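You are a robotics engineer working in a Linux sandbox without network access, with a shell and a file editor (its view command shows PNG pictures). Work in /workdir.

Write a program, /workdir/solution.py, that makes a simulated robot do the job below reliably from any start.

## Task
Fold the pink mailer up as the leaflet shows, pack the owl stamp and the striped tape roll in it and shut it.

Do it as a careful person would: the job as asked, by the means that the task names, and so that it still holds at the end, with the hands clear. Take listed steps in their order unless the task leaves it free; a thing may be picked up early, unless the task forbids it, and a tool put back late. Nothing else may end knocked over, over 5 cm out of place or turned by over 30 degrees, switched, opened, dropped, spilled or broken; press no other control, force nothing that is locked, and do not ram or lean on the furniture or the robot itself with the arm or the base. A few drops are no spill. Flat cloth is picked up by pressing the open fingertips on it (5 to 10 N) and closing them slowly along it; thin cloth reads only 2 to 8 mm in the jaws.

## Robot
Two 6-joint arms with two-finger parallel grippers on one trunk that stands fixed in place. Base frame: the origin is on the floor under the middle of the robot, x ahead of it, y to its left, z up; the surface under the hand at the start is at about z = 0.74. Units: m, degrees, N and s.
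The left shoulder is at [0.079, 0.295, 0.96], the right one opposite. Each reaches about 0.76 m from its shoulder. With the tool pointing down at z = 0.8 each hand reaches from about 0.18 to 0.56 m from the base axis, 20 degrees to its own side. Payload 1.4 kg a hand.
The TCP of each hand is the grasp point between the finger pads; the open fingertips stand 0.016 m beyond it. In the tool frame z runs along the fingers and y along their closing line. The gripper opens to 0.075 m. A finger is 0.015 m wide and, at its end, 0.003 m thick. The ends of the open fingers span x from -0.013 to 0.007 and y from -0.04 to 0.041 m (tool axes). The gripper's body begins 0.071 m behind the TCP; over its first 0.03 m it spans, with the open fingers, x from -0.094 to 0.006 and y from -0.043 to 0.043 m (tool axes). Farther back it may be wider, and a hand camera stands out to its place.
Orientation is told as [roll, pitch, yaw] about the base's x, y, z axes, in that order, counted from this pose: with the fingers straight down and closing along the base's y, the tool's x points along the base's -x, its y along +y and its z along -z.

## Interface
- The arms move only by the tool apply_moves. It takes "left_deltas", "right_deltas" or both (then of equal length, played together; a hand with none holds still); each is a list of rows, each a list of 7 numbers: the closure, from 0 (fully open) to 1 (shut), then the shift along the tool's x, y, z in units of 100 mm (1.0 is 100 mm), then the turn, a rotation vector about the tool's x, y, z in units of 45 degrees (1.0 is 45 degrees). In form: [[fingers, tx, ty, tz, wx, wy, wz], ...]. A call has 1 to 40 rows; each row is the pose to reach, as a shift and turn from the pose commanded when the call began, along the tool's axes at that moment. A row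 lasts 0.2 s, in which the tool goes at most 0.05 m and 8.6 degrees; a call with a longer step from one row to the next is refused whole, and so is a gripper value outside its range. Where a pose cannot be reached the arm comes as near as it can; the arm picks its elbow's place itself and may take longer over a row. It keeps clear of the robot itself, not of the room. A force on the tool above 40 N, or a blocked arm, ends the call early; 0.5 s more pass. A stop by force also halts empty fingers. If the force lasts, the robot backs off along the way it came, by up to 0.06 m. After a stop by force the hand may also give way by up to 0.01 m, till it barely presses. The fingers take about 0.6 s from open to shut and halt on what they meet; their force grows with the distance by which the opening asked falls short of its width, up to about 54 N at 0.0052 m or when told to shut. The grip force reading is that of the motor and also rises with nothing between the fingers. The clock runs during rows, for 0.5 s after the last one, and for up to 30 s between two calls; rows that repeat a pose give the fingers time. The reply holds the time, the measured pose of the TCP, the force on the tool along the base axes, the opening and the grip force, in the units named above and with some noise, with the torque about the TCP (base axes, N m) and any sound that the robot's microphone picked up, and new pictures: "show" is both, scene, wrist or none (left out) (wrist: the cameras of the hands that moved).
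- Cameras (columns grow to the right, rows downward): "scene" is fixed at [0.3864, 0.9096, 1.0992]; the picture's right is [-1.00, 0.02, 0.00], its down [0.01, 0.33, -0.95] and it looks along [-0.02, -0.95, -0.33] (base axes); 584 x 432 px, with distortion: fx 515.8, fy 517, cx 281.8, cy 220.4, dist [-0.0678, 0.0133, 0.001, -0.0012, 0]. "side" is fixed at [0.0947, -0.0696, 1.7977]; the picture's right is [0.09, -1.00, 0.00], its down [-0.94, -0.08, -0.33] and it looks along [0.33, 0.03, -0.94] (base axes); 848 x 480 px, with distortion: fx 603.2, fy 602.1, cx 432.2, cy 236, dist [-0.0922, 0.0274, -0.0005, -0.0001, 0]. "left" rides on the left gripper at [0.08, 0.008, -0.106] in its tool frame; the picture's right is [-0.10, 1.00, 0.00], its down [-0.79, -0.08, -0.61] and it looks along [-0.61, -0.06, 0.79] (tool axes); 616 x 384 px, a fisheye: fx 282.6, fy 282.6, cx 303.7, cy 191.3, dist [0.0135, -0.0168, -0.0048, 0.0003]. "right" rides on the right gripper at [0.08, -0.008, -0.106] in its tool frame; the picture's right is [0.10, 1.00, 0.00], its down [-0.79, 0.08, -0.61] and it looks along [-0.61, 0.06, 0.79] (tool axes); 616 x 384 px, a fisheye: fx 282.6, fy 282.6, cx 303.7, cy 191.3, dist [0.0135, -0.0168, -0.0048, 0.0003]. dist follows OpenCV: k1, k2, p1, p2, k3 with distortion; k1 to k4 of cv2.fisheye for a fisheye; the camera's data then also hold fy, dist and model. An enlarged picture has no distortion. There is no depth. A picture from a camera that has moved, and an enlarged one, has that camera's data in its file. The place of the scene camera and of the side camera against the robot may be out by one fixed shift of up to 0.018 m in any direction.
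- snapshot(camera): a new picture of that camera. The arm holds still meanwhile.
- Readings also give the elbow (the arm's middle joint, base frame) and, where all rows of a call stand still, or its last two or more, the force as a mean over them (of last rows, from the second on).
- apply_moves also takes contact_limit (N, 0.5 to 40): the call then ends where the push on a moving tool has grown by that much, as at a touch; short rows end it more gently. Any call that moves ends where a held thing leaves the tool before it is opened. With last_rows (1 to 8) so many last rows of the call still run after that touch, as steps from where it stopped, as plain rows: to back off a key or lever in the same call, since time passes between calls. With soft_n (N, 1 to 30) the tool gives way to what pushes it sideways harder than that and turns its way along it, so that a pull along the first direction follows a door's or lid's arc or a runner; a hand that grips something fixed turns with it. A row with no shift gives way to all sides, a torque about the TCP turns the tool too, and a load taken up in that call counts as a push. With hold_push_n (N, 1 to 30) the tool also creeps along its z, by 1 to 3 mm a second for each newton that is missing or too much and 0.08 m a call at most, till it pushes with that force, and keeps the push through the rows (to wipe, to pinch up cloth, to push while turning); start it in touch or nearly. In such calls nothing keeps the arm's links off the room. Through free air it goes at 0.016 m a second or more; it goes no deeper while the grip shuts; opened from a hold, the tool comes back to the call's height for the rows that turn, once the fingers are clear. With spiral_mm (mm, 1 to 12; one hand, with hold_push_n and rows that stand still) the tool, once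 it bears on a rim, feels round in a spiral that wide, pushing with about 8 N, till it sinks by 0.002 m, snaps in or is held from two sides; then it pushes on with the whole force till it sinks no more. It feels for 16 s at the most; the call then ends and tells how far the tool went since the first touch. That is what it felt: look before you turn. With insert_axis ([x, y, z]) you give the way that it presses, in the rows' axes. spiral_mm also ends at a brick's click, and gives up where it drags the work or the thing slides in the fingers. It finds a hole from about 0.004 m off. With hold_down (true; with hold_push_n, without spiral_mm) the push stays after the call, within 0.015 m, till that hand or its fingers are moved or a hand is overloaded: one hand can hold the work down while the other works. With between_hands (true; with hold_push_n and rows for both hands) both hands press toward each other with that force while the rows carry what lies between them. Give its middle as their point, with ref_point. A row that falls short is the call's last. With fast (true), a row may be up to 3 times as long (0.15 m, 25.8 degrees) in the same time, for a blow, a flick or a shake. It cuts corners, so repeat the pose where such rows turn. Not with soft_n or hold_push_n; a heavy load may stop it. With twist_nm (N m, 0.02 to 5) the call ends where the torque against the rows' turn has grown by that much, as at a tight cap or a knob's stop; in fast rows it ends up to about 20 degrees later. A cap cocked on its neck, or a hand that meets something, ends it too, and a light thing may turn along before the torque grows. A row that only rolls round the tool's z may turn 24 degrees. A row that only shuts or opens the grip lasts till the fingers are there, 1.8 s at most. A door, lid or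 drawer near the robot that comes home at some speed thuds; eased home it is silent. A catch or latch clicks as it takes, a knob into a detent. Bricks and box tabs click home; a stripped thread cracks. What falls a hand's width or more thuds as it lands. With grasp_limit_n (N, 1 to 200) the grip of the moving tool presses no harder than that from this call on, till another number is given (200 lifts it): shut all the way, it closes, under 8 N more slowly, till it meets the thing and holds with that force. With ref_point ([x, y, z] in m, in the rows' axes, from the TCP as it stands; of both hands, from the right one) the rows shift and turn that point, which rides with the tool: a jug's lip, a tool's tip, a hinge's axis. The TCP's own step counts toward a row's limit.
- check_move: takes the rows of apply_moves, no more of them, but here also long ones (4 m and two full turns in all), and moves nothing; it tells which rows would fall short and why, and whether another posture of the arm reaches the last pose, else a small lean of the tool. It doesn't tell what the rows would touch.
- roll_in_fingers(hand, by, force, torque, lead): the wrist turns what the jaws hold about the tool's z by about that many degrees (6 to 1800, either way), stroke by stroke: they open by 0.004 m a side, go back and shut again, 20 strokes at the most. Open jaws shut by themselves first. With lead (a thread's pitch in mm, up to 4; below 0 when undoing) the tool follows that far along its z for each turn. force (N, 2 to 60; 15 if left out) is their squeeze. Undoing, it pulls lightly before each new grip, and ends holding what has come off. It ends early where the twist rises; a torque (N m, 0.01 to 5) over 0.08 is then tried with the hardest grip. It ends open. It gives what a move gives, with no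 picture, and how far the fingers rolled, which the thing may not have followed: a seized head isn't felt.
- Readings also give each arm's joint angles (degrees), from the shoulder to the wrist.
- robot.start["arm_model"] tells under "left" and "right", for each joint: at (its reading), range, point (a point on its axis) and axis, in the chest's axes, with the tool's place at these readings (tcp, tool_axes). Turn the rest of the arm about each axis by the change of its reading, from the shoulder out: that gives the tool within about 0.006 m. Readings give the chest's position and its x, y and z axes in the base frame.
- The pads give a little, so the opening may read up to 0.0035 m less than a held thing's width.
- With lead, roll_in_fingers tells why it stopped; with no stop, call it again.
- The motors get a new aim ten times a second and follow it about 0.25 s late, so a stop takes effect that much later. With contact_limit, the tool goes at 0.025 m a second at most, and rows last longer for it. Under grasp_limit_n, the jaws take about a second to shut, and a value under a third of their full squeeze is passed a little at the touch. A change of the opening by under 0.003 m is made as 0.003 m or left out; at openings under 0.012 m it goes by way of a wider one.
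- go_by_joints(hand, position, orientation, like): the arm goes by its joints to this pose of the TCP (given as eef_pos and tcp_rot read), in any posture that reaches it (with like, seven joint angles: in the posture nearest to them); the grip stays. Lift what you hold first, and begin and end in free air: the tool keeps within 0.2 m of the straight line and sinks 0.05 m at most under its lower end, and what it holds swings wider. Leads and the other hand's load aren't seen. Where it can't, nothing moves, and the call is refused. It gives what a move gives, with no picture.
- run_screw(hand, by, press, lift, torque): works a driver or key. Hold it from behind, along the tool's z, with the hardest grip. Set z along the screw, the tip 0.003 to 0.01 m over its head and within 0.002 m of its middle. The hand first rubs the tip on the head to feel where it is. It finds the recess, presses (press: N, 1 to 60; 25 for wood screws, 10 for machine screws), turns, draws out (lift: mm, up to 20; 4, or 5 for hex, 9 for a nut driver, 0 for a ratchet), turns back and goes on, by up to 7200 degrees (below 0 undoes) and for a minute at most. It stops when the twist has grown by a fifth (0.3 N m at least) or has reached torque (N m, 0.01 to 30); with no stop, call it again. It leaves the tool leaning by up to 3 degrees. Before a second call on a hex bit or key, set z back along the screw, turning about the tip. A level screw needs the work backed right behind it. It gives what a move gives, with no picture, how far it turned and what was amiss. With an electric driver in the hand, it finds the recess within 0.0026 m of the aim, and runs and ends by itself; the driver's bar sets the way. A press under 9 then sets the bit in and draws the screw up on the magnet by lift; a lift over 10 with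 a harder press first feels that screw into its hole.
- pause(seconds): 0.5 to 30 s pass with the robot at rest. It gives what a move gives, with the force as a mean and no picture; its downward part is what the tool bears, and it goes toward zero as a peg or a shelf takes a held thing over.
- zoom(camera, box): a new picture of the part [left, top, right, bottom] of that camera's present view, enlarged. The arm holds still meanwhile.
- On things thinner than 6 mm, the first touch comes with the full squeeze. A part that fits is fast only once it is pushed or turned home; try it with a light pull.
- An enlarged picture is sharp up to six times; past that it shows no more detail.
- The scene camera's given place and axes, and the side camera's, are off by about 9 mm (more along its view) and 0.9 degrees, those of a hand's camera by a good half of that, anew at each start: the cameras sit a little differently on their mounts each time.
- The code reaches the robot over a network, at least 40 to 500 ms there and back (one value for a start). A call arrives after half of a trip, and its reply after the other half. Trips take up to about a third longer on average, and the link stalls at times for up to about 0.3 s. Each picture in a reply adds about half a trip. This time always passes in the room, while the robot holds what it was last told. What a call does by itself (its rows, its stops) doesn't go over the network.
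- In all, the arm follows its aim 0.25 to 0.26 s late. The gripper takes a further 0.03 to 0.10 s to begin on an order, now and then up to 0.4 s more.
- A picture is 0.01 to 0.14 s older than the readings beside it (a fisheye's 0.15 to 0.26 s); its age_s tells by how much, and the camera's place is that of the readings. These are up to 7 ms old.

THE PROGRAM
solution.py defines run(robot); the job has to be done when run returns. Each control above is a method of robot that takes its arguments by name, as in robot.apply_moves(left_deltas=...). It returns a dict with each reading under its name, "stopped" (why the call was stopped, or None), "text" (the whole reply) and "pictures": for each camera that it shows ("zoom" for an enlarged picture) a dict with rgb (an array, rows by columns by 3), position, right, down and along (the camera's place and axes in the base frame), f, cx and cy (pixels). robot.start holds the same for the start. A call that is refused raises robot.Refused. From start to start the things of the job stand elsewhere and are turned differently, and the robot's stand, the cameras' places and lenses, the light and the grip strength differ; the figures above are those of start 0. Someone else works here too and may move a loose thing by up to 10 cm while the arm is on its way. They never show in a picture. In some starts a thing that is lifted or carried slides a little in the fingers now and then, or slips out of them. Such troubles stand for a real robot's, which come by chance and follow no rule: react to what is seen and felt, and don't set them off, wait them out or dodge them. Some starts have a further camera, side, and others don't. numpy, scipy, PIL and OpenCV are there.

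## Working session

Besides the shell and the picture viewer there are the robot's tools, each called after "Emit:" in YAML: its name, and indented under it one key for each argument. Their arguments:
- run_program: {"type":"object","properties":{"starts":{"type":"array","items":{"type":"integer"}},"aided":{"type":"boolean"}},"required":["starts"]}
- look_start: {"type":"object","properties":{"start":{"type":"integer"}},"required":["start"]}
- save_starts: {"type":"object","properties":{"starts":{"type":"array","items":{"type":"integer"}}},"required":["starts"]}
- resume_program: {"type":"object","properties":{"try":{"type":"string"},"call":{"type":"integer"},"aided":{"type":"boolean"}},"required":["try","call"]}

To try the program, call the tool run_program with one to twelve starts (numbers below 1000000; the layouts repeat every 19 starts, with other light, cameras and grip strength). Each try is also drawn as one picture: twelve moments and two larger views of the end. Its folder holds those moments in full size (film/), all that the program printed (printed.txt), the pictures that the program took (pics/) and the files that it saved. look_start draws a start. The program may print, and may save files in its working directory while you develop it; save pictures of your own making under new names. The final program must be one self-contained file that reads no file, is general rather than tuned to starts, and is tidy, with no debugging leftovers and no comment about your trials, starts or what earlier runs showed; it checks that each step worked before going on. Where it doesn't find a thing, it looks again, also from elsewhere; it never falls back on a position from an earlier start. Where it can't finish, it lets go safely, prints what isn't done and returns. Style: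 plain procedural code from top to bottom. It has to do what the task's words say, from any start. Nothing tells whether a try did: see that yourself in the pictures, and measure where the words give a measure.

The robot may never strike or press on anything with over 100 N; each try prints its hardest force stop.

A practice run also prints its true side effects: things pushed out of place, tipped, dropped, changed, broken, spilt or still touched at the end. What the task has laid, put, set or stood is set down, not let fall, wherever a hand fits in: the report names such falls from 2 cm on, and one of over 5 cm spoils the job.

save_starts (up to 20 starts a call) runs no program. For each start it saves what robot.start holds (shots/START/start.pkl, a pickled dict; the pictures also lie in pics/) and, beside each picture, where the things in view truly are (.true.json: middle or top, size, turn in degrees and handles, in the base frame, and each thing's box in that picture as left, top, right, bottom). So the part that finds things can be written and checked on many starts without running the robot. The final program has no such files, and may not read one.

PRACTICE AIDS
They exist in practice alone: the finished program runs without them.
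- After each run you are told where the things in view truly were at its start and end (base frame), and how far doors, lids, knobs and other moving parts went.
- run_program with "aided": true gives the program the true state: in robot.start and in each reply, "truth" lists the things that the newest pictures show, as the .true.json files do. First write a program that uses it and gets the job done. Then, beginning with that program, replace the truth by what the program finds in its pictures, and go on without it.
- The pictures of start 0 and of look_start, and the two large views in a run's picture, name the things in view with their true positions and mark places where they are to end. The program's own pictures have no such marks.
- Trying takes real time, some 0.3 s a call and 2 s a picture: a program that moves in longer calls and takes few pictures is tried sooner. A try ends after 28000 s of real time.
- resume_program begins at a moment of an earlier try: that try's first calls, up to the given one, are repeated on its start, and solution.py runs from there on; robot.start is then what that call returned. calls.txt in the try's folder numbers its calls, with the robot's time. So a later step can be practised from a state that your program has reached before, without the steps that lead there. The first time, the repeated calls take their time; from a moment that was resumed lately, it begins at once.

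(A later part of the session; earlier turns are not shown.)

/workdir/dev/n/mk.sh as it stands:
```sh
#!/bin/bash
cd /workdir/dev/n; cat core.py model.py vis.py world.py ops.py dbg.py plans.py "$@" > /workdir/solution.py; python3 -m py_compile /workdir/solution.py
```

```bash
cd /workdir/dev/p; cat main.py pack.py dbg.py mk.sh
```

```text
# ---------------------------------------------------------------- the job

def recover():
    """Frees the hands and takes a fresh look at the mailer and at the folds that were being made."""
    free_hands()
    for h in HANDS:
        park(h)
    loosen(0.015, 5)
    if not look(*HANDS, *S.fixed, folds=S.folds):
        raise Trouble('the mailer is not to be seen')


def insist(what, action, left_to_do):
    """Repeats an action on what is left of a step till nothing is."""
    S.tried = []
    for _ in range(2 * len(left_to_do()) + 4):
        if not left_to_do():
            break
        try:
            action(left_to_do())
            mark(what)  #D
        except (Trouble, S.robot.Refused) as trouble:
            print('Trying again to %s: %s' % (what, trouble))
            troubled()  #D
            recover()
    if left_to_do():
        raise Trouble('could not %s' % what)


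def short_of(angle, names):
    return lambda: [name for name in names if S.angles[name] < angle]


STEPS = [('lift the back ears', flip, short_of(9, BACK_EARS)),
         ('fold the back ears', sweep, short_of(78, BACK_EARS)),
         ('lift the front and side flaps', flip, short_of(9, ['front wall', *INNER_WALLS])),
         ('crease the back wall', crease_back_wall, short_of(38, ['back wall'])),
         ('fold the front wall up', sweep, short_of(83, ['front wall'])),
         ('fold the front ears in', curl, short_of(78, FRONT_EARS)),
         ('lock the sides', roll_side, lambda: [side for side in SIDE if side not in S.locked]),
         ('pack the stamp and the tape', pack, lambda: [name for name in ITEMS if name not in S.packed]),
         ('fold the lid wings', curl, short_of(84, WINGS)),
         ('fold the tuck flap', bend_tuck, short_of(55, ['tuck flap'])),
         ('shut the lid', close_lid, short_of(85, ['lid']))]


def run(robot):
    set_up(robot)
    steps = list(STEPS)
    try:
        survey()
        while steps:
            insist(*steps[0])
            steps.pop(0)
    except (Trouble, robot.Refused) as trouble:
        print('Stopped: %s. Still to do: %s.' % (trouble, ', '.join(step[0] for step in steps)))
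        free_hands()
    for h in HANDS:
        park(h)


# ---------------------------------------------------------------- packing

ITEMS = {'owl stamp': 0.042, 'tape roll': 0.048}
PAD = np.array([-0.003, 0, 0.009])
PAD_HEIGHT = 0.011
TRAY_FLOOR = 0.004
SLOT = 0.028


def pick_ways(name, turn, lean):
    M = np.linalg.inv(S.box) @ flat_pose(*S.places[name])
    R = frame(-UP, M[:3, :3] @ rot(UP, turn) @ V) @ rot(V, lean)
    on_tray = (np.abs(apply(np.linalg.inv(flat_pose(*S.places['tray'])), [*S.places[name][:2], TABLE])[:2]) < [0.06, 0.09]).all()
    place = M[:3, 3] + (PAD_HEIGHT + (TRAY_FLOOR if on_tray else CARD * in_mailer(name))) * UP
    grip = grip_for(ITEMS[name] + (0.008 if in_mailer(name) else 0.02))
    return [way(place + z * UP, R, grip, PAD) for z in (0.1, 0.025, 0)], abs(lean) * 1e-4


def put_ways(name, u, v, sign, lean, tilt):
    R = rot(U, tilt) @ frame(-UP, sign * U) @ rot(V, lean)
    place = np.array([u, v, CARD + PAD_HEIGHT])
    ways = [way(place + 0.085 * UP - tilt * 0.001 * V, R, grip_for(ITEMS[name]), PAD), way(place + 0.012 * UP, R, grip_for(ITEMS[name]), PAD)]
    return ways + [way(place, R, grip_for(ITEMS[name] + 0.004), PAD, -3 * UP)], abs(lean) * 1e-4 + tilt * 5e-4


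def in_mailer(name):
    return (np.abs(apply(np.linalg.inv(S.box), [*S.places[name][:2], TABLE])[:2]) < [0.066, 0.036]).all()


def picks(name, **only):
    turns = (0, 180) if name == 'owl stamp' else range(0, 360, 20)
    furnish(without=name)
    found = rated(options(pick_ways, product([name], turns, only.get('leans', range(-45, 46, 15))), card_but(), most=300), S.box, only.get('hands', HANDS))
    furnish()
    return found


def put_job(name, h, leans):
    slots = [-np.sign(at[0]) * SLOT for at in S.packed.values()] or [-SLOT, SLOT]
    return options(put_ways, product([name], slots, (-0.003, 0), (1, -1), leans, (0, 5)), card_but(['base']), hands=[h]), None


def seek(name):
    """Looks for a thing all over the table, from afar and then from nearer."""
    for attempt in range(5):
        views = overview() if not attempt else [glance(apply(np.linalg.inv(S.box), [*S.places['tray'][:2], TABLE]) * (attempt % 2), 90 * attempt)]
        if find_item(views, name, S.places['tray'], 0.16) or find_item(views, name, (0.42, 0, 0), 0.45):
            return
    raise Trouble('the %s is not to be seen' % name)


def holds(h, name):
    return ITEMS[name] - 0.007 < S.last[h + '_opening'] < ITEMS[name] + 0.011


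def pick_up(name):
    """Takes a thing with the hand and the lean with which it can also be put into the mailer."""
    def jobs():
        found = [o for o in picks(name) if o.room > 0.006]
        return [put_job(name, h, {o.choice[2] for o in found if o.hand == h}) for h in HANDS]

    seek(name)
    put, _ = plan(jobs)
    h, lean = put.hand, put.choice[4]
    park(OTHER[h])
    for _ in range(4):
        found = picks(name, hands=[h], leans=[lean])
        if not found:
            raise Trouble('the %s is out of reach' % name)
        o, expected = min(found, key=lambda o: apart(S.box @ o.ways[0].pose, S.command[h])[1] * 4e-5 - merit(o.room, o.cost)), S.places[name]
        go_line(o)  #D
        travel(h, o.ways[0])
        view = picture(h)
        if not (find_item([view], name, expected, 0.025) or find_item([view], name, expected, 0.13)):
            raise Trouble('the %s is not where it was' % name)
        if np.linalg.norm((S.places[name] - expected)[:2]) < 0.012:
            break
    turn = o.choice[1] + expected[2] - S.places[name][2]
    ways, _ = pick_ways(name, turn if name == 'tape roll' else 180 * round(turn / 180), lean)
    settle(h, ways[1], 0.002)
    follow(0.006, rest=1, **{h: ways[2]})
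    line('down', h, PAD)  #D
    for w in ways:
        w.grip = 1.
    follow(rest=5, limit=20, **{h: ways[2]})
    line('gripped', h, PAD)  #D
    if not holds(h, name):
        raise Trouble('the %s is not in the fingers' % name)
    S.carrying, S.lean = h, lean
    del S.places[name]
    furnish()
    follow(0.01, **{h: ways[1::-1]})


def put_in(name):
    """Sets the thing in the fingers down in the mailer."""
    h = S.carrying
    found = best(S.box, [put_job(name, h, [S.lean])]) or best(S.box, [put_job(name, h, range(-45, 46, 15))])
    if found is None:
        raise Trouble('no room to put the %s in' % name)
    ways = found.worker.ways
    go_line(found.worker)  #D
    free = ways[2].grip
    for w in ways:
        w.grip = 1.
    travel(h, ways[0])
    still_there(h)
    if not holds(h, name):
        raise Trouble('the %s has slipped' % name)
    settle(h, ways[0], 0.0015)
    line('above', h, PAD)  #D
    track(h, [shifted(ways[1], 0.03 * UP), ways[1]], 0.008)
    follow(0.004, rest=1, **{h: ways[2]})
    line('set', h, PAD)  #D
    S.carrying = None
    for w in ways:
        w.grip = grip_for(max(S.last[h + '_opening'] + 0.0065, 2 * HALF_OPEN * (1 - free)))
    follow(rest=3, limit=200, **{h: ways[2]})
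    line('opened', h, PAD)  #D
    follow(0.008, **{h: [pushing(ways[2], NO_FORCE), ways[1], ways[0]]})
    S.packed[name] = found.worker.choice[1:3]
    check(h)


def pack(names):
    """Puts a thing into the mailer and sees that it lies there."""
    name, S.folds = names[0], []
    if S.carrying and not holds(S.carrying, name):
        S.carrying = None
    if not S.carrying:
        pick_up(name)
    put_in(name)
    at = apply(S.box, [*S.packed.pop(name), 0])
    for turn in (90, 0, 180):
        view = glance(np.array([0, -0.01, 0.02]), turn)
        loosen(0.004, 2)
        take_in([view])
        if find_item([view], name, (*at[:2], 0), 0.04) and in_mailer(name):
            S.packed[name] = apply(np.linalg.inv(S.box), [*S.places.pop(name)[:2], TABLE])[:2]
            return
    raise Trouble('the %s does not lie in the mailer' % name)


# ---------------------------------------------------------------- DEBUG
import pickle, time, base64, zlib
np.set_printoptions(formatter={'all':lambda x:'%g'%x},linewidth=250)
class D: said={}; marks={}; log={}; truth={}; calls=0; scan=''; troubles=0; pics=True; quiet=True
_note=note
import builtins
def print(*a,**k):
    if globals().get('TOFILE'):
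        with open('log.txt','a') as f: builtins.print(*a,**k,file=f)
        if not str(a[0]).startswith(('END','Stopped','Trying')): return
    builtins.print(*a,**k)
def note(r):
    _note(r); D.calls+=1
    for t in r.get('truth') or []: D.truth[t['name']]=t
    if 'pictures' in r and r['pictures']:
        with open('log.pkl','ab') as f: pickle.dump({D.calls:dict(r={**r,'pictures':{k:{**p,'rgb':cv2.imencode('.png',p['rgb'])[1]} for k,p in r['pictures'].items()}},state=state(),truth=dict(D.truth),last={k:v for k,v in S.last.items() if k not in('pictures','truth')})},f)
    msg=[x for x in r['text'].split('\n') if not re.match(r'(time_s|stops so far|left_|right_|chest|(left|right) joints allow|zoom|picture|a new|the picture)',x)]
    if any(msg) and 'left_eef_pos' in r and not r.get('pictures'): print('   MSG',D.calls,[m[:110] for m in msg])
    return r
def state(): return pickle.dumps({k:v for k,v in vars(S).items() if k not in ('robot','last','fixed','arm','things')})
def dump(): pickle.dump(D.marks,open('marks.pkl','wb'))
def tang(): return {k:D.truth['pink mailer '+k]['now'] for k in HINGES if 'pink mailer '+k in D.truth}
def tbox():
    t=D.truth['pink mailer']; return T([*t['centre'][:2],TABLE],rot(UP,t['yaw']))
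def short(k): return ''.join(w[0] for w in k.split())
def push(h):
    q=joints(h); M,ax,pt=fk(h,q); dq=np.radians(ik(h,S.command[h])[0]-ik(h,reading(h))[0])
    J=np.cross(ax[0],apply(M[0],TIP)-pt[0]); w=1/np.array([.5,.5,.5,.1,.1,.1])
    return S.box[:3,:3].T@np.linalg.lstsq(J*w[:,None],STIFFNESS*dq*w,rcond=None)[0]
def line(tag,*hp):
    s='%d %s t%.0f'%(D.calls,tag,S.last['time_s'])
    for h,p in zip(hp[::2],hp[1::2]): s+=' %s%s F%s o%.1f g%.0f'%(h[0],np.round(in_box(h,p)*1000,1),np.round(push(h),1),S.last[h+'_opening']*1000,S.last[h+'_grasp_force'])
    if 'pink mailer' in D.truth:
        t=D.truth['pink mailer']; s+=' box %.0f,%.0f,%g,%g'%(t['centre'][0]*1000,t['centre'][1]*1000,t['yaw'],t['tilt'])
    now=tang(); every='MARK' in tag
    print(s,*['%s=%g'%(short(k),a) for k,a in now.items() if (abs(a)>0.9 if every else abs(a-D.said.get(k,0))>0.45)]); D.said.update({k:a for k,a in now.items() if every or abs(a-D.said.get(k,0))>0.45})
def draw(v,k=2):
    im=cv2.resize(v.pic['rgb'][:,:,::-1],None,fx=k,fy=k,interpolation=cv2.INTER_CUBIC); e=visible_edges(v,S.box,S.angles)
    if len(e.at):
        off,w=match_edges(v,e,3)
        for q,o,ww in zip(e.at,off,w): cv2.circle(im,tuple(((q+0.5)*k-0.5).round().astype(int)),1,(0,255,0) if ww>0 and abs(o)<1.5 else (255,0,0),-1)
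    return im
def told(views,lost,folds):
    if D.pics:
        for v in views: cv2.imwrite('v%04d_%s.jpg'%(D.calls,v.name),draw(v,2 if v.name in HANDS else 1))
    ta=tang(); bad=['%s:%.0f/%g'%(short(k),S.angles[k],ta.get(k,-1)) for k in HINGES if k in folds or k in ta and abs(S.angles[k]-ta[k])>3]
    e=np.round((flat_place(S.box)-flat_place(tbox()))*[1000,1000,1]) if 'pink mailer' in D.truth else ''
    line('see %s e%s %s %s'%(' '.join(v.name[0]+v.name[1]*(v.name[0]=='s')+'?'*any(v is x for x in lost)+'%.2f/%.2f'%(v.share,outline_share(v)) for v in views),e,' '.join(bad),np.round([S.seen.get(k,-1) for k in folds]) if folds and hasattr(S,'seen') else ''))
def item_truth(name):
    t=D.truth.get({'tape roll':'striped tape roll'}.get(name,name)); return t and 'T%s %g %g'%(np.round(np.array(t['centre'])*1000),t['yaw'],t['tilt'])
def show_places(): print('   places',*['%s%s'%(k[:4],np.round(p*[1000,1000,1])) for k,p in S.places.items()],'edge %.3f'%S.edge)
def mark(name):
    D.marks[D.calls]=(name,state(),dict(D.truth),{k:v for k,v in S.last.items() if k not in('pictures','truth')},S.arm,{k:{**p,'rgb':np.zeros((*p['rgb'].shape[:2],0),np.uint8)} for k,p in S.fixed.items()})
    line('== MARK '+name+' cpu%.0f'%time.process_time()); dump()
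    if name==globals().get('STOP') : raise Stop()
class Stop(Exception): pass
def troubled():
    D.troubles+=1; line('TROUBLE')
    if D.troubles>globals().get('TROUBLES',3): raise Stop()
def go_line(o):
    print('  go',o.hand,'room %.0f/%.0f cost %.0f'%(o.room*1000,getattr(S,'room',0)*1000,o.cost*1000),aims(o.hand,stacked(o.ways),S.box)[0][2].round(),o.make.__name__,*[a if isinstance(a,str) else np.round(a,3) for a in o.choice if not isinstance(a,list)])
_run=run; _set_up=set_up; _survey=survey
def set_up(robot):
    if 'SAVED' in globals():
        name,st,D.truth,S.last,S.arm,S.fixed=pickle.loads(zlib.decompress(base64.b64decode(SAVED))); vars(S).update(pickle.loads(st)); S.robot=robot; furnish()
        D.calls=SAVED_CALL-1; note(robot.start); del STEPS[:[s[0] for s in STEPS].index(name) if name!='survey' else 0]; return
    _set_up(robot); D.calls=-1; note(robot.start)
    if not globals().get('SIDECAM',int(abs(robot.start['left_eef_pos'][0])*1e4+0.5)%2): S.fixed.pop('side',None)
    print('cameras',list(S.fixed))
def survey():
    if 'SAVED' not in globals(): _survey(); mark('survey')
def run(robot):
    try: _run(robot)
    except Stop: print('STOP')
    except Exception:
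        import traceback; print('END crash',traceback.format_exc()[-900:])
    finally:
        dump(); print('END cpu%.0f'%time.process_time(),[m[0][:22] for m in D.marks.values()][-1:],'troubles',D.troubles); line('MARK end')
#!/bin/bash
cd /workdir/dev/p; cat core.py model.py vis.py world.py find.py see.py place.py ops.py pack.py main.py dbg.py > /workdir/solution.py; echo TOFILE=1 >> /workdir/solution.py; for a in "$@"; do if [ -f "$a" ]; then cat "$a"; else echo "$a"; fi >> /workdir/solution.py; done; python3 -m py_compile /workdir/solution.py
```

```bash
cd /workdir/dev/p; cat model.py world.py; cat ../lg.sh ../sd.sh
```

```text
# ---------------------------------------------------------------- the mailer

HALF = 0.0015


def make_panels():
    """The blank's panels as it lies flat: u to the right, v toward the lid, from the middle of the base."""
    panels = {}

    def add(name, parent, hinge, out, outline):
        outline, out = np.array(outline) / 1000, np.asarray(out, float)
        if cv2.contourArea(outline.astype(np.float32), True) < 0:
            outline = outline[::-1]
        hull = cv2.convexHull(outline.astype(np.float32))[:, 0].astype(float)
        normals = np.array([unit([e[1], -e[0]]) for e in np.roll(hull, -1, 0) - hull])
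        grid = np.stack(np.meshgrid(*[np.linspace(a, b, 2 + int((b - a) / 0.009)) for a, b in zip(hull.min(0), hull.max(0))]), -1).reshape(-1, 2)
        limits, reach = np.sum(hull * normals, 1), outline @ out[:2] - hinge / 1000
        dots = np.r_[grid[(grid @ normals.T - limits).max(1) < 1e-4], hull]
        panels[name] = SimpleNamespace(parent=parent, hinge=out * hinge / 1000 + HALF * UP, out=out, axis=np.cross(out, UP),
                                       length=reach.max(), width=np.ptp(outline[reach < 1e-4] @ out[1::-1]), outline=outline, normals=normals, limits=limits,
                                       dots=np.c_[dots, np.full(len(dots), HALF)], chain=panels[parent].chain + [name] if parent else [])

    def mirrored(half):
        return half + [(-u, v) for u, v in half[::-1]]

    add('base', None, 0, V, mirrored([(88.3, -51.6), (88.3, 51.6)]))
    add('front wall', 'base', 51.6, -V, mirrored([(4, -104.5), (8.5, -108), (10.5, -114.3), (85, -114.3), (85, -51.6)]))
    add('back wall', 'base', 51.6, V, mirrored([(85, 51.6), (85, 114.5)]))
    add('lid', 'back wall', 114.5, V, mirrored([(76.5, 114.5), (76.5, 213.5)]))
    add('tuck flap', 'lid', 213.5, V, mirrored([(72.5, 213.5), (72.5, 249), (70.8, 257), (66, 264), (59, 268.7), (51, 270.3)]))
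    ear = np.array([(85, 54.7), (128, 54.7), (131.7, 58.5), (131.7, 96.5), (107.5, 110.5), (85, 112)])
    wing = np.array([(76.5, 117), (85, 117.5), (95, 121), (104, 127), (112, 135), (120, 145), (130.5, 159), (130.5, 187.5), (76.5, 206.5)])
    for side, s in SIDE.items():
        def strip(near, wide, far, narrow):
            return [(s * near, -wide), (s * far, -narrow), (s * far, narrow), (s * near, wide)]
        add(side + ' front ear', 'front wall', 85, s * U, ear * [s, -1])
        add(side + ' back ear', 'back wall', 85, s * U, ear * [s, 1])
        add(side + ' outer wall', 'base', 88.3, s * U, strip(88.3, 52.7, 151.3, 52.7))
        add(side + ' wall top', side + ' outer wall', 151.3, s * U, strip(151.3, 48.9, 158, 48.7))
        add(side + ' inner wall', side + ' wall top', 158, s * U, strip(158, 48.7, 218.5, 45.7))
        add(side + ' lid wing', 'lid', 76.5, s * U, wing * [s, 1])
    return panels


def make_edges():
    """Points along the panels' edges, their directions, their panels and the crease that each lies on."""
    found = []
    for i, (name, p) in enumerate(PANELS.items()):
        for a, b in zip(p.outline, np.roll(p.outline, -1, 0)):
            n, along = max(1, int(np.linalg.norm(b - a) / 0.004)), np.r_[unit(b - a), 0]
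            for t in (np.arange(n) + 0.5) / n:
                x = np.r_[a + (b - a) * t, HALF]
                creases = [j for j, (other, q) in enumerate(PANELS.items())
                           if q.parent and name in (other, q.parent) and abs(along @ q.axis) > 0.99 and abs((x - q.hinge) @ q.out) < 1e-4]
                if abs(x[0]) < 0.218 or abs(x[1]) > 0.012:
                    found.append((x, along, i, creases[0] if creases else 0))
    return [np.array(column) for column in zip(*found)]


PANELS = make_panels()
HINGES = list(PANELS)[1:]
BACK_EARS, FRONT_EARS, INNER_WALLS, WINGS = [[side + k for side in SIDE] for k in (' back ear', ' front ear', ' inner wall', ' lid wing')]
MOVES_WITH = np.array([[k in p.chain for k in HINGES] for p in PANELS.values()])
EDGE_POINTS, EDGE_ALONG, EDGE_PANEL, EDGE_CREASE = make_edges()


def folded(name, angle):
    p = PANELS[name]
    R = rotv(p.axis * np.radians(angle))
    return T(p.hinge - R @ p.hinge, R)


def panel_frames(box, angles):
    frames = {'base': box}
    for name in HINGES:
        frames[name] = frames[PANELS[name].parent] @ folded(name, angles[name])
    return frames


def card_points(names, **angles):
    """Points on some panels, in the mailer's frame."""
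    frames = panel_frames(np.eye(4), {**S.angles, **angles})
    return np.concatenate([NOTHING] + [apply(frames[k], PANELS[k].dots) for k in names])


def carried(name):
    """A panel and those that hang on it."""
    return [k for k, p in PANELS.items() if name in p.chain]


def card_but(without=(), *more, **angles):
    return np.concatenate([card_points([k for k in PANELS if k not in without], **angles), *more])


def crease(name, at=0.):
    """A point on a flap's hinge, the way the flap points when unfolded, the way it rises and its axis, in the mailer's frame."""
    p = PANELS[name]
    M = panel_frames(np.eye(4), S.angles)[p.parent]
    return apply(M, p.hinge + at * np.abs(p.axis)), M[:3, :3] @ p.out, M[:3, 2], M[:3, :3] @ p.axis


# ---------------------------------------------------------------- keeping track

SLOTS = {name: slice(6 * i, 6 * i + 6) for i, name in enumerate(('box', 'left', 'right', 'scene', 'side'))}
FIRST_HINGE = 30
STATES = FIRST_HINGE + len(HINGES)
ROUGH = 50
FAINT = 6


def set_up(robot):
    """The filter holds the mailer's place and folds, the arms' joint offsets and the fixed cameras' errors."""
    S.robot, S.last = robot, robot.start
    read_arms(robot.start)
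    S.command = {h: reading(h) for h in HANDS}
    S.grip = {h: float(np.clip(1 - robot.start[h + '_opening'] / (2 * HALF_OPEN), 0, 1)) for h in HANDS}
    S.fixed = {k: pic for k, pic in robot.start['pictures'].items() if k not in HANDS}
    S.angles, S.offset = dict.fromkeys(HINGES, 0.), {k: np.zeros(6) for k in list(SLOTS)[1:]}
    S.box, S.holding, S.things = T([0.4, 0.1, TABLE], rot(UP, -90)), dict.fromkeys(HANDS), cKDTree(NOTHING)
    S.seen_at, S.trim = {h: joints(h) for h in HANDS}, {h: np.zeros(6) for h in HANDS}
    S.mount = {h: find_mount(h, robot.start)[0] for h in HANDS}
    arm, camera = np.radians([0.8, 0.8, 0.8, 2.5, 2.5, 3.5]), np.repeat([0.012, np.radians(0.8)], 3)
    S.spread = np.diag(np.r_[0.02, 0.02, 0.002, 1e-4, 1e-4, 0.05, arm, arm, camera, camera, np.full(len(HINGES), 0.002)] ** 2)


def loosen(shift, turn):
    """The mailer may have slid by about this much, and the folds that are not locked may have given a little."""
    S.spread[[0, 1, 5], [0, 1, 5]] += np.array([shift, shift, np.radians(turn)]) ** 2
    for i, name in enumerate(HINGES, FIRST_HINGE):
        if abs(S.angles[name]) > 5 and ('lid' in name or name.split()[0] not in S.locked):
            S.spread[i, i] += np.radians(1.5) ** 2


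def expect(name, angle, spread):
    i = FIRST_HINGE + HINGES.index(name)
    S.spread[i, :] = S.spread[:, i] = 0
    S.spread[i, i], S.angles[name] = np.radians(spread) ** 2, float(angle)


def place_camera(view):
    if view.name in HANDS:
        camera = true_pose(view.name, view.reply) @ S.mount[view.name]
    else:
        camera, fixed = given_pose(view.pic), S.offset[view.name]
        camera = nudged(camera, fixed)
    view.camera = nudged(camera, view.error)


def view_of(name, pic, reply):
    arms = [balls(h, joints(h, reply) + S.offset[h], 1 - reply[h + '_opening'] / (2 * HALF_OPEN))[0] for h in HANDS]
    view = SimpleNamespace(name=name, pic=pic, reply=reply, features=features(pic), error=np.zeros(6), guess=None, arms=np.concatenate(arms))
    place_camera(view)
    return view


def picture(name, middle=(0, 0.02, 0.03), radius=0.2):
    """A new view; that of a fixed camera is enlarged round a point in the mailer's frame."""
    if name in HANDS:
        return view_of(name, note(S.robot.snapshot(camera=name))['pictures'][name], S.last)
    pic, point = S.fixed[name], apply(S.box, middle)
    size = np.array(pic['rgb'].shape[1::-1])
    half = np.minimum(pic['f'] * radius / np.linalg.norm(point - pic['position']) * size / size[1], size / 2)
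    centre = np.clip(project(pic, nudged(given_pose(pic), S.offset[name]), point)[0], half, size - half)
    return view_of(name, note(S.robot.zoom(camera=name, box=[int(x) for x in (*centre - half, *centre + half)]))['pictures']['zoom'], S.last)


def edge_rows(view, reach, columns, own):
    """The misfits of the mailer's edges in a view, and how they change with what the filter holds."""
    e = visible_edges(view, S.box, S.angles)
    if not len(e.points):
        return None
    scale = np.clip(np.median(np.linalg.norm(e.slopes, axis=(1, 2))) / 1800, 0.6, 2)
    if reach > ROUGH:
        offset, weight = np.sum((project(view.pic, S.box @ view.guess, e.points) - e.at) * e.normal, 1), np.full(len(e.at), 0.2)
    else:
        offset, weight = match_edges(view, e, max(3, int(reach * scale)), reach > 10)
    g, P = np.einsum('ni,nij->nj', e.normal, e.slopes), e.points
    J = np.zeros((len(P), columns))
    J[:, SLOTS['box']] = np.c_[g, np.cross(P - S.box[:3, 3], g)]
    J[:, own] = J[:, SLOTS[view.name]] = -np.c_[g, np.cross(P - view.camera[:3, 3], g)]
    if view.name in HANDS:
        _, axes, points = fk(view.name, joints(view.name, view.reply) + S.offset[view.name])
        J[:, SLOTS[view.name]] = np.array([-np.cross(P - p, g) @ a for a, p in zip(axes[0], points[0])]).T
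    for k, name in enumerate(HINGES):
        M, p = e.frames[name], PANELS[name]
        J[:, FIRST_HINGE + k] = MOVES_WITH[e.panel, k] * (np.cross(P - apply(M, p.hinge), g) @ M[:3, :3] @ p.axis)
    noise = np.hypot(0.6, np.linalg.norm(g, axis=1) * np.where(e.crease, 0.0012, 0.0005))
    return J, offset, weight, noise, np.maximum(noise * 1.5, reach * scale / 5), e.panel


def age_offsets(h):
    """An arm's joint offsets change as it moves."""
    moved, S.seen_at[h] = min(np.linalg.norm(joints(h) - S.seen_at[h]), 90), joints(h)
    S.spread[SLOTS[h], SLOTS[h]] += np.diag(np.radians(np.array([0.3, 0.5, 0.5, 1, 1, 1]) * (0.03 + moved / 150)) ** 2)


def observe(views, reaches):
    """One filter update from some views, with edges sought within ever fewer pixels."""
    n, own = STATES + 6 * len(views), [slice(STATES + 6 * j, STATES + 6 * j + 6) for j in range(len(views))]
    prior = np.diag(np.r_[np.zeros(STATES), np.tile(np.repeat([0.0003, 0.001], 3), len(views)) ** -2])
    prior[:STATES, :STATES] = np.linalg.inv(S.spread)
    x = np.zeros(n)
    for reach in reaches:
        rows = [r for r in (edge_rows(view, reach, n, slot) for view, slot in zip(views, own)) if r]
        if not rows:
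            return
        (J, offset, weight, noise, tolerance, panel), dx = map(np.concatenate, zip(*rows)), np.zeros(n)
        for i in range(6):
            w = weight / (1 + ((offset - J @ dx) / (tolerance * max(1, 3 - i))) ** 2) ** 2 / noise ** 2 / 6
            information = J.T @ (J * w[:, None]) + prior
            dx = np.linalg.solve(information, J.T @ (w * offset) - prior @ x)
        x += dx
        S.box = nudged(S.box, dx)
        for name in S.offset:
            S.offset[name] = S.offset[name] + (np.degrees if name in HANDS else np.asarray)(dx[SLOTS[name]])
        for name, change in zip(HINGES, np.degrees(dx[FIRST_HINGE:])):
            S.angles[name] += change
        for view, slot in zip(views, own):
            view.error = view.error + dx[slot]
            place_camera(view)
    spread = np.linalg.inv(information)[:STATES, :STATES]
    S.spread = (spread + spread.T) / 2


def agreement(view, angles, name):
    """How much of a flap's outline shows in a view if the folds stand at these angles."""
    e = visible_edges(view, S.box, angles, MOVES_WITH[:, HINGES.index(name)])
    if not len(e.points):
        return 0.
    offset, weight = match_edges(view, e, 4)
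    return np.sum(weight * np.exp(-0.5 * (offset / 2.5) ** 2))


def scan(views, name, candidates):
    """Finds which of some settings of a flap's folds shows best; gives how much of its outline speaks for that."""
    scores = [sum(agreement(view, {**S.angles, **angles}, name) for view in views) for angles in candidates]
    for k, angle in candidates[np.argmax(scores)].items():
        expect(k, angle if max(scores) > FAINT else S.angles[k], 3)
    D.scan = ' '.join('%d' % x for x in scores[::2])  #D
    return max(scores)
#!/bin/bash
# lg.sh RUN from to [t]  : log lines between calls; t = keep track lines
awk -v a=$2 -v b=$3 -v t=$4 '{ if ($1 ~ /^[0-9]+$/) c=$1; if (c>=a && c<=b && $1!="item" && $1!="places" && (t!="" || $2!="t")) print }' /workdir/runs/$1/log.txt | grep -v "MSG.*left the tool" | sed -E 's/ +/ /g; s/ t[0-9]+ / /' | cut -c1-${W:-170}
#!/bin/bash
# first side attempt of a run: sd.sh RUN [t]
f=/workdir/runs/$1/log.txt; a=$(grep "MARK fold the front ears" $f | tail -1 | cut -d' ' -f1); b=$(awk -v a=$a '$1>a && ($2=="TROUBLE" || $2=="=="){print $1; exit}' $f)
./lg.sh $1 $a $b $2 | awk '/go .*raise_ways/{p=1} p' | sed -E 's/ box [0-9-]+,[0-9-]+,[0-9-]+,0//'
```

```bash
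cd /workdir/dev; ls /workdir/runs | tail -15; nproc; free -g
```

```text
056_start4
056_start6
057_start4
058_start38
058_start39
058_start40
058_start41
058_start42
058_start43
058_start45
058_start46
058_start47
058_start48
058_start51
058_start56
2
               total        used        free      shared  buff/cache   available
Mem:               3           0           3           0           0           3
Swap:              0           0           0
```

```bash
cd /workdir/dev; for r in 41 42 46; do echo "--- $r"; f=../runs/058_start$r/log.txt; a=$(grep "MARK fold the front wall" $f | tail -1 | cut -d' ' -f1); b=$(grep "MARK fold the front ears" $f | tail -1 | cut -d' ' -f1); ./lg.sh 058_start$r $a $b | grep -v "^ tray" | cut -c1-190; done
```

```text
--- 41
292 see r0.85/0.90 sc0.98/0.99 si0.99/0.98 l0.89/0.84 e[-4 0 1] fw:93/92.4 lfe:-32/-31.6 rfe:-31/-30.2 [210 35 35] box 385,109,-48,0 fw=92.4 lfe=-31.6 rfe=-30.2
292 == MARK fold the front wall up cpu109 box 385,109,-48,0 fw=92.4 bw=43.2 lfe=-31.6 lbe=89.2 liw=16.7 rfe=-30.2 rbe=89.1 riw=16.7
 move [0.381 0.109 -47.457] -> [0.38 0.131 -87.982] room 34 cost 4/0 n6 from 4 cost 2
 go left room 73/73 cost 0 [37 33 106 42 87 -11] carry_ways front wall -0.04 1 0
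300 see l0.96/0.96 e[-4 0 1] box 385,109,-48,0
305 carried l[-79.2 0 40.7] F[-0 1.1 -2.2] o2.5 g51 box 382,127,-88,0 fw=93.3 bw=41.8
310 see l0.99/0.99 sc0.99/0.99 si0.97/0.96 r0.81/0.79 e[-4 1 0] box 382,127,-88,0 fw=92.5
 go left room 35/28 cost 4 [17 16 133 22 61 -68] clamp_ways front wall -0.04 1 -30 12 84
312 see l0.91/0.91 e[-4 1 0] box 382,127,-88,0
314 hold l[-40.1 -60.5 40.5] F[0.3 -2.5 -13] o2.7 g51 box 381,126,-89,0 fw=83.6
318 see l0.93/0.93 sc0.97/0.97 si0.98/0.97 r0.79/0.78 e[-4 1 1] box 381,126,-89,0
 go right room 40/28 cost 0 [46 20 137 -11 58 -35] curl_ways right front ear -0.086 0.033 1 45
320 see r0.70/0.70 e[-4 0 1] box 381,126,-89,0
342 pinched r[56.3 -51.8 33.8] F[-1.7 0.2 -3] o5.3 g51 l[-39.9 -56.1 42.9] F[0.4 -2.5 -13.2] o2.7 g51 box 382,127,-88,0 rfe=172
348 see r?0.10/0.54 sc0.99/0.98 si0.96/0.96 l0.90/0.92 e[-3 1 -0] rfe:93/92.9 [44] box 381,127,-88,0 fw=91.1 rfe=92.9
348 == MARK fold the front ears in cpu133 box 381,127,-88,0 fw=91.1 bw=41.7 lfe=-31.5 lbe=89.1 liw=16.7 rfe=92.9 rbe=89.1 riw=16.6
 move [0.378 0.128 -88.091] -> [0.382 0.089 -114.004] room 25 cost 4/0 n133 from 3 cost 2
 go left room 73/73 cost 0 [36 28 114 40 88 -52] carry_ways front wall -0.02 1 0
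356 see l0.97/0.97 e[-3 1 -0] box 381,127,-88,0
361 carried l[-1 -31.5 40.6] F[-0.4 0.1 -1.3] o2.5 g51 box 388,87,-114,0 fw=91.6 bw=41.1
366 see l1.00/1.00 sc0.99/0.99 si0.94/0.94 r0.91/0.92 e[-4 1 0] box 388,87,-114,0
 go right room 25/25 cost 4 [52 34 107 10 81 -11] clamp_ways front wall 0.04 -1 30 12 84
369 see r0.75/0.75 e[-4 1 0] box 388,87,-114,0
372 hold r[42.2 -59.4 39.7] F[-1 -3.4 -13] o2.7 g51 box 388,87,-114,0 fw=83.5
376 see r0.66/0.52 sc0.97/0.97 si0.98/0.97 l0.97/0.97 e[-4 1 0] box 388,87,-114,0
 go left room 68/25 cost 0 [-9 36 115 48 66 54] curl_ways left front ear -0.086 0.033 -1 30
378 see l0.94/0.94 e[-4 1 0] box 388,87,-114,0
398 pinched l[-57.2 -49.8 34.5] F[0.8 -0.2 0] o6.1 g5 r[41.1 -57.3 41.6] F[-1 -3.5 -13] o2.7 g51 box 388,86,-115,0 lfe=172
404 see l0.93/0.93 sc0.96/0.96 si0.98/0.98 r0.68/0.71 e[-2 -0 -0] lfe:92/91.7 [52] box 387,87,-114,0 fw=91.5 lfe=91.7
404 == MARK fold the front ears in cpu143 box 387,87,-114,0 fw=91.5 bw=41 lfe=91.7 lbe=89.1 liw=16.7 rfe=92.8 rbe=89 riw=16.6
 go right room 20/20 cost 6 [34 42 92 34 88 50] raise_ways right back ear -1 36 76 89.5
--- 42
260 see r0.95/0.97 sc0.98/0.98 si0.99/0.99 l0.89/0.82 e[7 -5 -1] fw:93/91.8 lfe:-30/-29.2 rfe:-29/-29.2 [231 43 40] box 369,151,-41,0 fw=91.8 lfe=-29.2 rfe=-29.2
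260 == MARK fold the front wall up cpu36 box 369,151,-41,0 fw=91.8 bw=45.1 lfe=-29.2 lbe=88.3 liw=16.8 rfe=-29.2 rbe=92.9 riw=16.2
 move [0.376 0.146 -41.567] -> [0.38 0.131 -87.982] room 29 cost 4/0 n11 from None
 go left room 67/67 cost 0 [32 29 112 39 87 -9] carry_ways front wall -0.04 1 0
268 see l0.93/0.93 e[7 -5 -1] box 369,151,-41,0
274 carried l[-50.1 -16.6 41.4] F[-0.3 1.3 -3] o2.5 g57 box 370,132,-87,0 fw=93.8 bw=41.5
279 see l0.95/0.96 sc0.99/0.99 si0.99/1.00 r0.91/0.89 e[7 -4 -0] box 370,132,-88,0 fw=91.8
 go left room 28/28 cost 4 [16 18 131 25 60 -69] clamp_ways front wall -0.04 1 -30 12 84
281 see l0.92/0.92 e[7 -4 -0] box 370,132,-88,0
283 hold l[-42.6 -61.3 39.9] F[0.3 -3.9 -13.3] o2.6 g57 box 369,132,-88,0 fw=84
287 see l0.80/0.85 sc0.99/1.00 si0.99/0.99 r0.89/0.88 e[7 -5 -1] box 369,132,-88,0
 go right room 42/28 cost 0 [45 21 135 -9 57 -34] curl_ways right front ear -0.086 0.033 1 45
289 see r0.85/0.86 e[7 -5 -1] box 369,132,-88,0
308 pinched r[59.7 -52.3 32.7] F[-3.8 0.8 -5] o5.0 g57 l[-40.8 -54.3 43.5] F[0.5 -4 -13.6] o2.6 g57 box 370,133,-87,0 rfe=172
314 see r0.82/0.79 sc0.97/0.98 si0.97/0.96 l0.87/0.86 e[7 -5 -1] rfe:94/92 [44] box 370,132,-87,0 fw=92.1 rfe=92
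314 == MARK fold the front ears in cpu53 box 370,132,-87,0 fw=92.1 bw=41.4 lfe=-29.2 lbe=88.2 liw=16.8 rfe=92 rbe=92.8 riw=16.2
 move [0.377 0.127 -87.785] -> [0.382 0.089 -114.004] room 25 cost 4/0 n127 from 4 cost 2
 go left room 60/60 cost 0 [35 29 112 42 88 -53] carry_ways front wall -0.02 1 0
322 see l0.83/0.82 e[7 -5 -1] box 370,132,-87,0
327 carried l[-1.6 -29.4 41.4] F[-0.5 0.1 -1.5] o2.4 g57 box 378,96,-112,0 fw=92.7
332 see l0.87/0.86 sc0.97/0.97 si0.99/1.00 r0.80/0.80 e[7 -5 -1] box 378,96,-112,0 fw=92.1
 go right room 23/23 cost 4 [51 35 105 11 79 -12] clamp_ways front wall 0.04 -1 30 12 84
335 see r0.89/0.89 e[7 -5 -1] box 378,96,-112,0
338 hold r[43.6 -58.9 37] F[-0.5 -4.1 -12.6] o2.5 g57 box 378,96,-112,0 fw=83.5
342 see r0.70/0.64 sc0.97/0.98 si0.99/0.99 l0.96/0.95 e[6 -5 -1] box 378,96,-112,0
 go left room 57/23 cost 0 [-9 36 115 49 67 55] curl_ways left front ear -0.086 0.033 -1 30
344 see l0.98/0.98 e[7 -5 -1] box 377,96,-112,0
364 pinched l[-59.5 -49 34.2] F[2.3 0.7 -1.4] o5.0 g56 r[42.3 -56 39.2] F[-0.5 -4.2 -12.8] o2.5 g57 box 378,94,-113,0 lfe=172
370 see l0.91/0.93 sc0.97/0.97 si0.98/0.98 r0.75/0.73 e[8 -6 -1] lfe:92/91.3 [54] box 376,96,-112,0 fw=92.4 lfe=91.3
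370 == MARK fold the front ears in cpu64 box 376,96,-112,0 fw=92.4 bw=41.2 lfe=91.3 lbe=88.2 liw=16.8 rfe=91.9 rbe=92.8 riw=16.2
 go right room 21/21 cost 7 [35 42 91 35 88 49] raise_ways right back ear -1 36 76 89.5
--- 46
290 see r0.87/0.91 sc0.75/0.80 l0.87/0.87 e[0 9 1] fw:87/89.3 lfe:-21/-20.1 lbe:92/88.3 liw:15/18.2 rfe:-19/-20.1 [135 15 28] box 382,107,-49,0 fw=89.3 lfe=-20.1 rfe=-20.
290 == MARK fold the front wall up cpu41 box 382,107,-49,0 fw=89.3 bw=44.7 lfe=-20.1 lbe=88.3 liw=18.2 rfe=-20.1 rbe=90.7 riw=15.7
 move [0.382 0.116 -47.815] -> [0.389 0.132 -83.644] room 54 cost 5/0 n2 from 12 cost 4
 go left room 76/76 cost 0 [39 31 108 40 93 -8] carry_ways front wall -0.04 1 0
297 see l0.91/0.91 e[0 8 1] lbe:91/86.3 liw:15/18.2 box 382,108,-49,0 lbe=86.3
303 carried l[-69.9 -3.3 40.3] F[-0.6 -0.4 -0.1] o2.4 g59 box 389,123,-86,0 fw=86.8 bw=42.2
307 see l0.91/0.93 sc0.89/0.88 r0.89/0.88 e[1 9 2] lbe:91/86.3 liw:15/18.2 box 389,123,-86,0
 go left room 55/55 cost 5 [8 15 141 8 47 -70] clamp_ways front wall -0.04 1 -45 12 84
309 see l0.96/0.96 e[1 8 2] lbe:91/86.3 liw:15/18.2 box 389,123,-86,0
311 hold l[-41.3 -59.3 38.7] F[-0.2 -1.4 -11] o2.4 g59 box 389,123,-86,0 fw=83.7
314 see l0.94/0.95 sc0.87/0.87 r0.89/0.88 e[0 8 2] lbe:90/86.3 liw:15/18.2 box 389,123,-86,0
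 go right room 66/55 cost 0 [42 24 133 -8 56 -45] curl_ways right front ear -0.086 0.033 1 45
316 see r0.76/0.76 e[-1 8 2] lbe:91/86.3 liw:15/18.2 box 389,123,-86,0
338 pinched r[57.3 -49.1 34.5] F[-2.3 0.2 -3.6] o5.6 g59 l[-40.8 -53.8 41.1] F[-0 -1.6 -11.1] o2.4 g59 box 391,124,-85,0 fw=84.7 bw=41.7 rfe=172
343 see r0.76/0.76 sc0.87/0.87 l0.95/0.90 e[-1 8 1] lbe:91/86.3 liw:15/18.2 rfe:92/93.2 [45] box 391,124,-85,0 fw=87.8 rfe=93.2
343 == MARK fold the front ears in cpu49 box 391,124,-85,0 fw=87.8 bw=41.5 lfe=-20 lbe=86.3 liw=18.2 rfe=93.2 rbe=90.6 riw=15.6
 go right room 13/13 cost 4 [49 42 92 25 69 -43] clamp_ways front wall 0.04 -1 30 12 84
346 see r0.92/0.92 e[-1 9 1] lbe:90/86.3 liw:15/18.2 box 391,124,-85,0
349 hold r[43.8 -57.8 39] F[-0.4 -2.1 -13.7] o2.4 g59 box 391,124,-85,0 fw=83.9
352 see r0.73/0.71 sc0.87/0.87 l0.96/0.96 e[-1 9 1] fw:88/83.9 lbe:90/86.3 liw:15/18.2 box 391,124,-85,0
 go left room 30/13 cost 0 [-8 9 150 23 45 -93] curl_ways left front ear -0.086 0.033 1 45
354 see l0.87/0.87 e[-1 9 1] fw:88/83.4 lbe:90/86.3 liw:15/18.2 box 391,124,-85,0 fw=83.4
373 pinched l[-57.4 -47.7 33.7] F[1.4 -0.2 -0.3] o5.6 g39 r[42.3 -54.5 41.5] F[-0.5 -2.4 -13.6] o2.4 g59 box 393,122,-87,0 fw=84.8 lfe=172
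378 see l0.86/0.87 sc0.89/0.89 r0.87/0.87 e[-0 10 2] lfe:94/91.7 lbe:89/86.3 [72] box 393,123,-87,0 fw=88.7 bw=41 lfe=91.7
378 == MARK fold the front ears in cpu51 box 393,123,-87,0 fw=88.7 bw=41 lfe=91.7 lbe=86.3 liw=18.2 rfe=93.2 rbe=90.6 riw=15.6
 go left room 34/34 cost 5 [6 39 96 38 80 2] raise_ways left back ear -1 36 76 89.5
```

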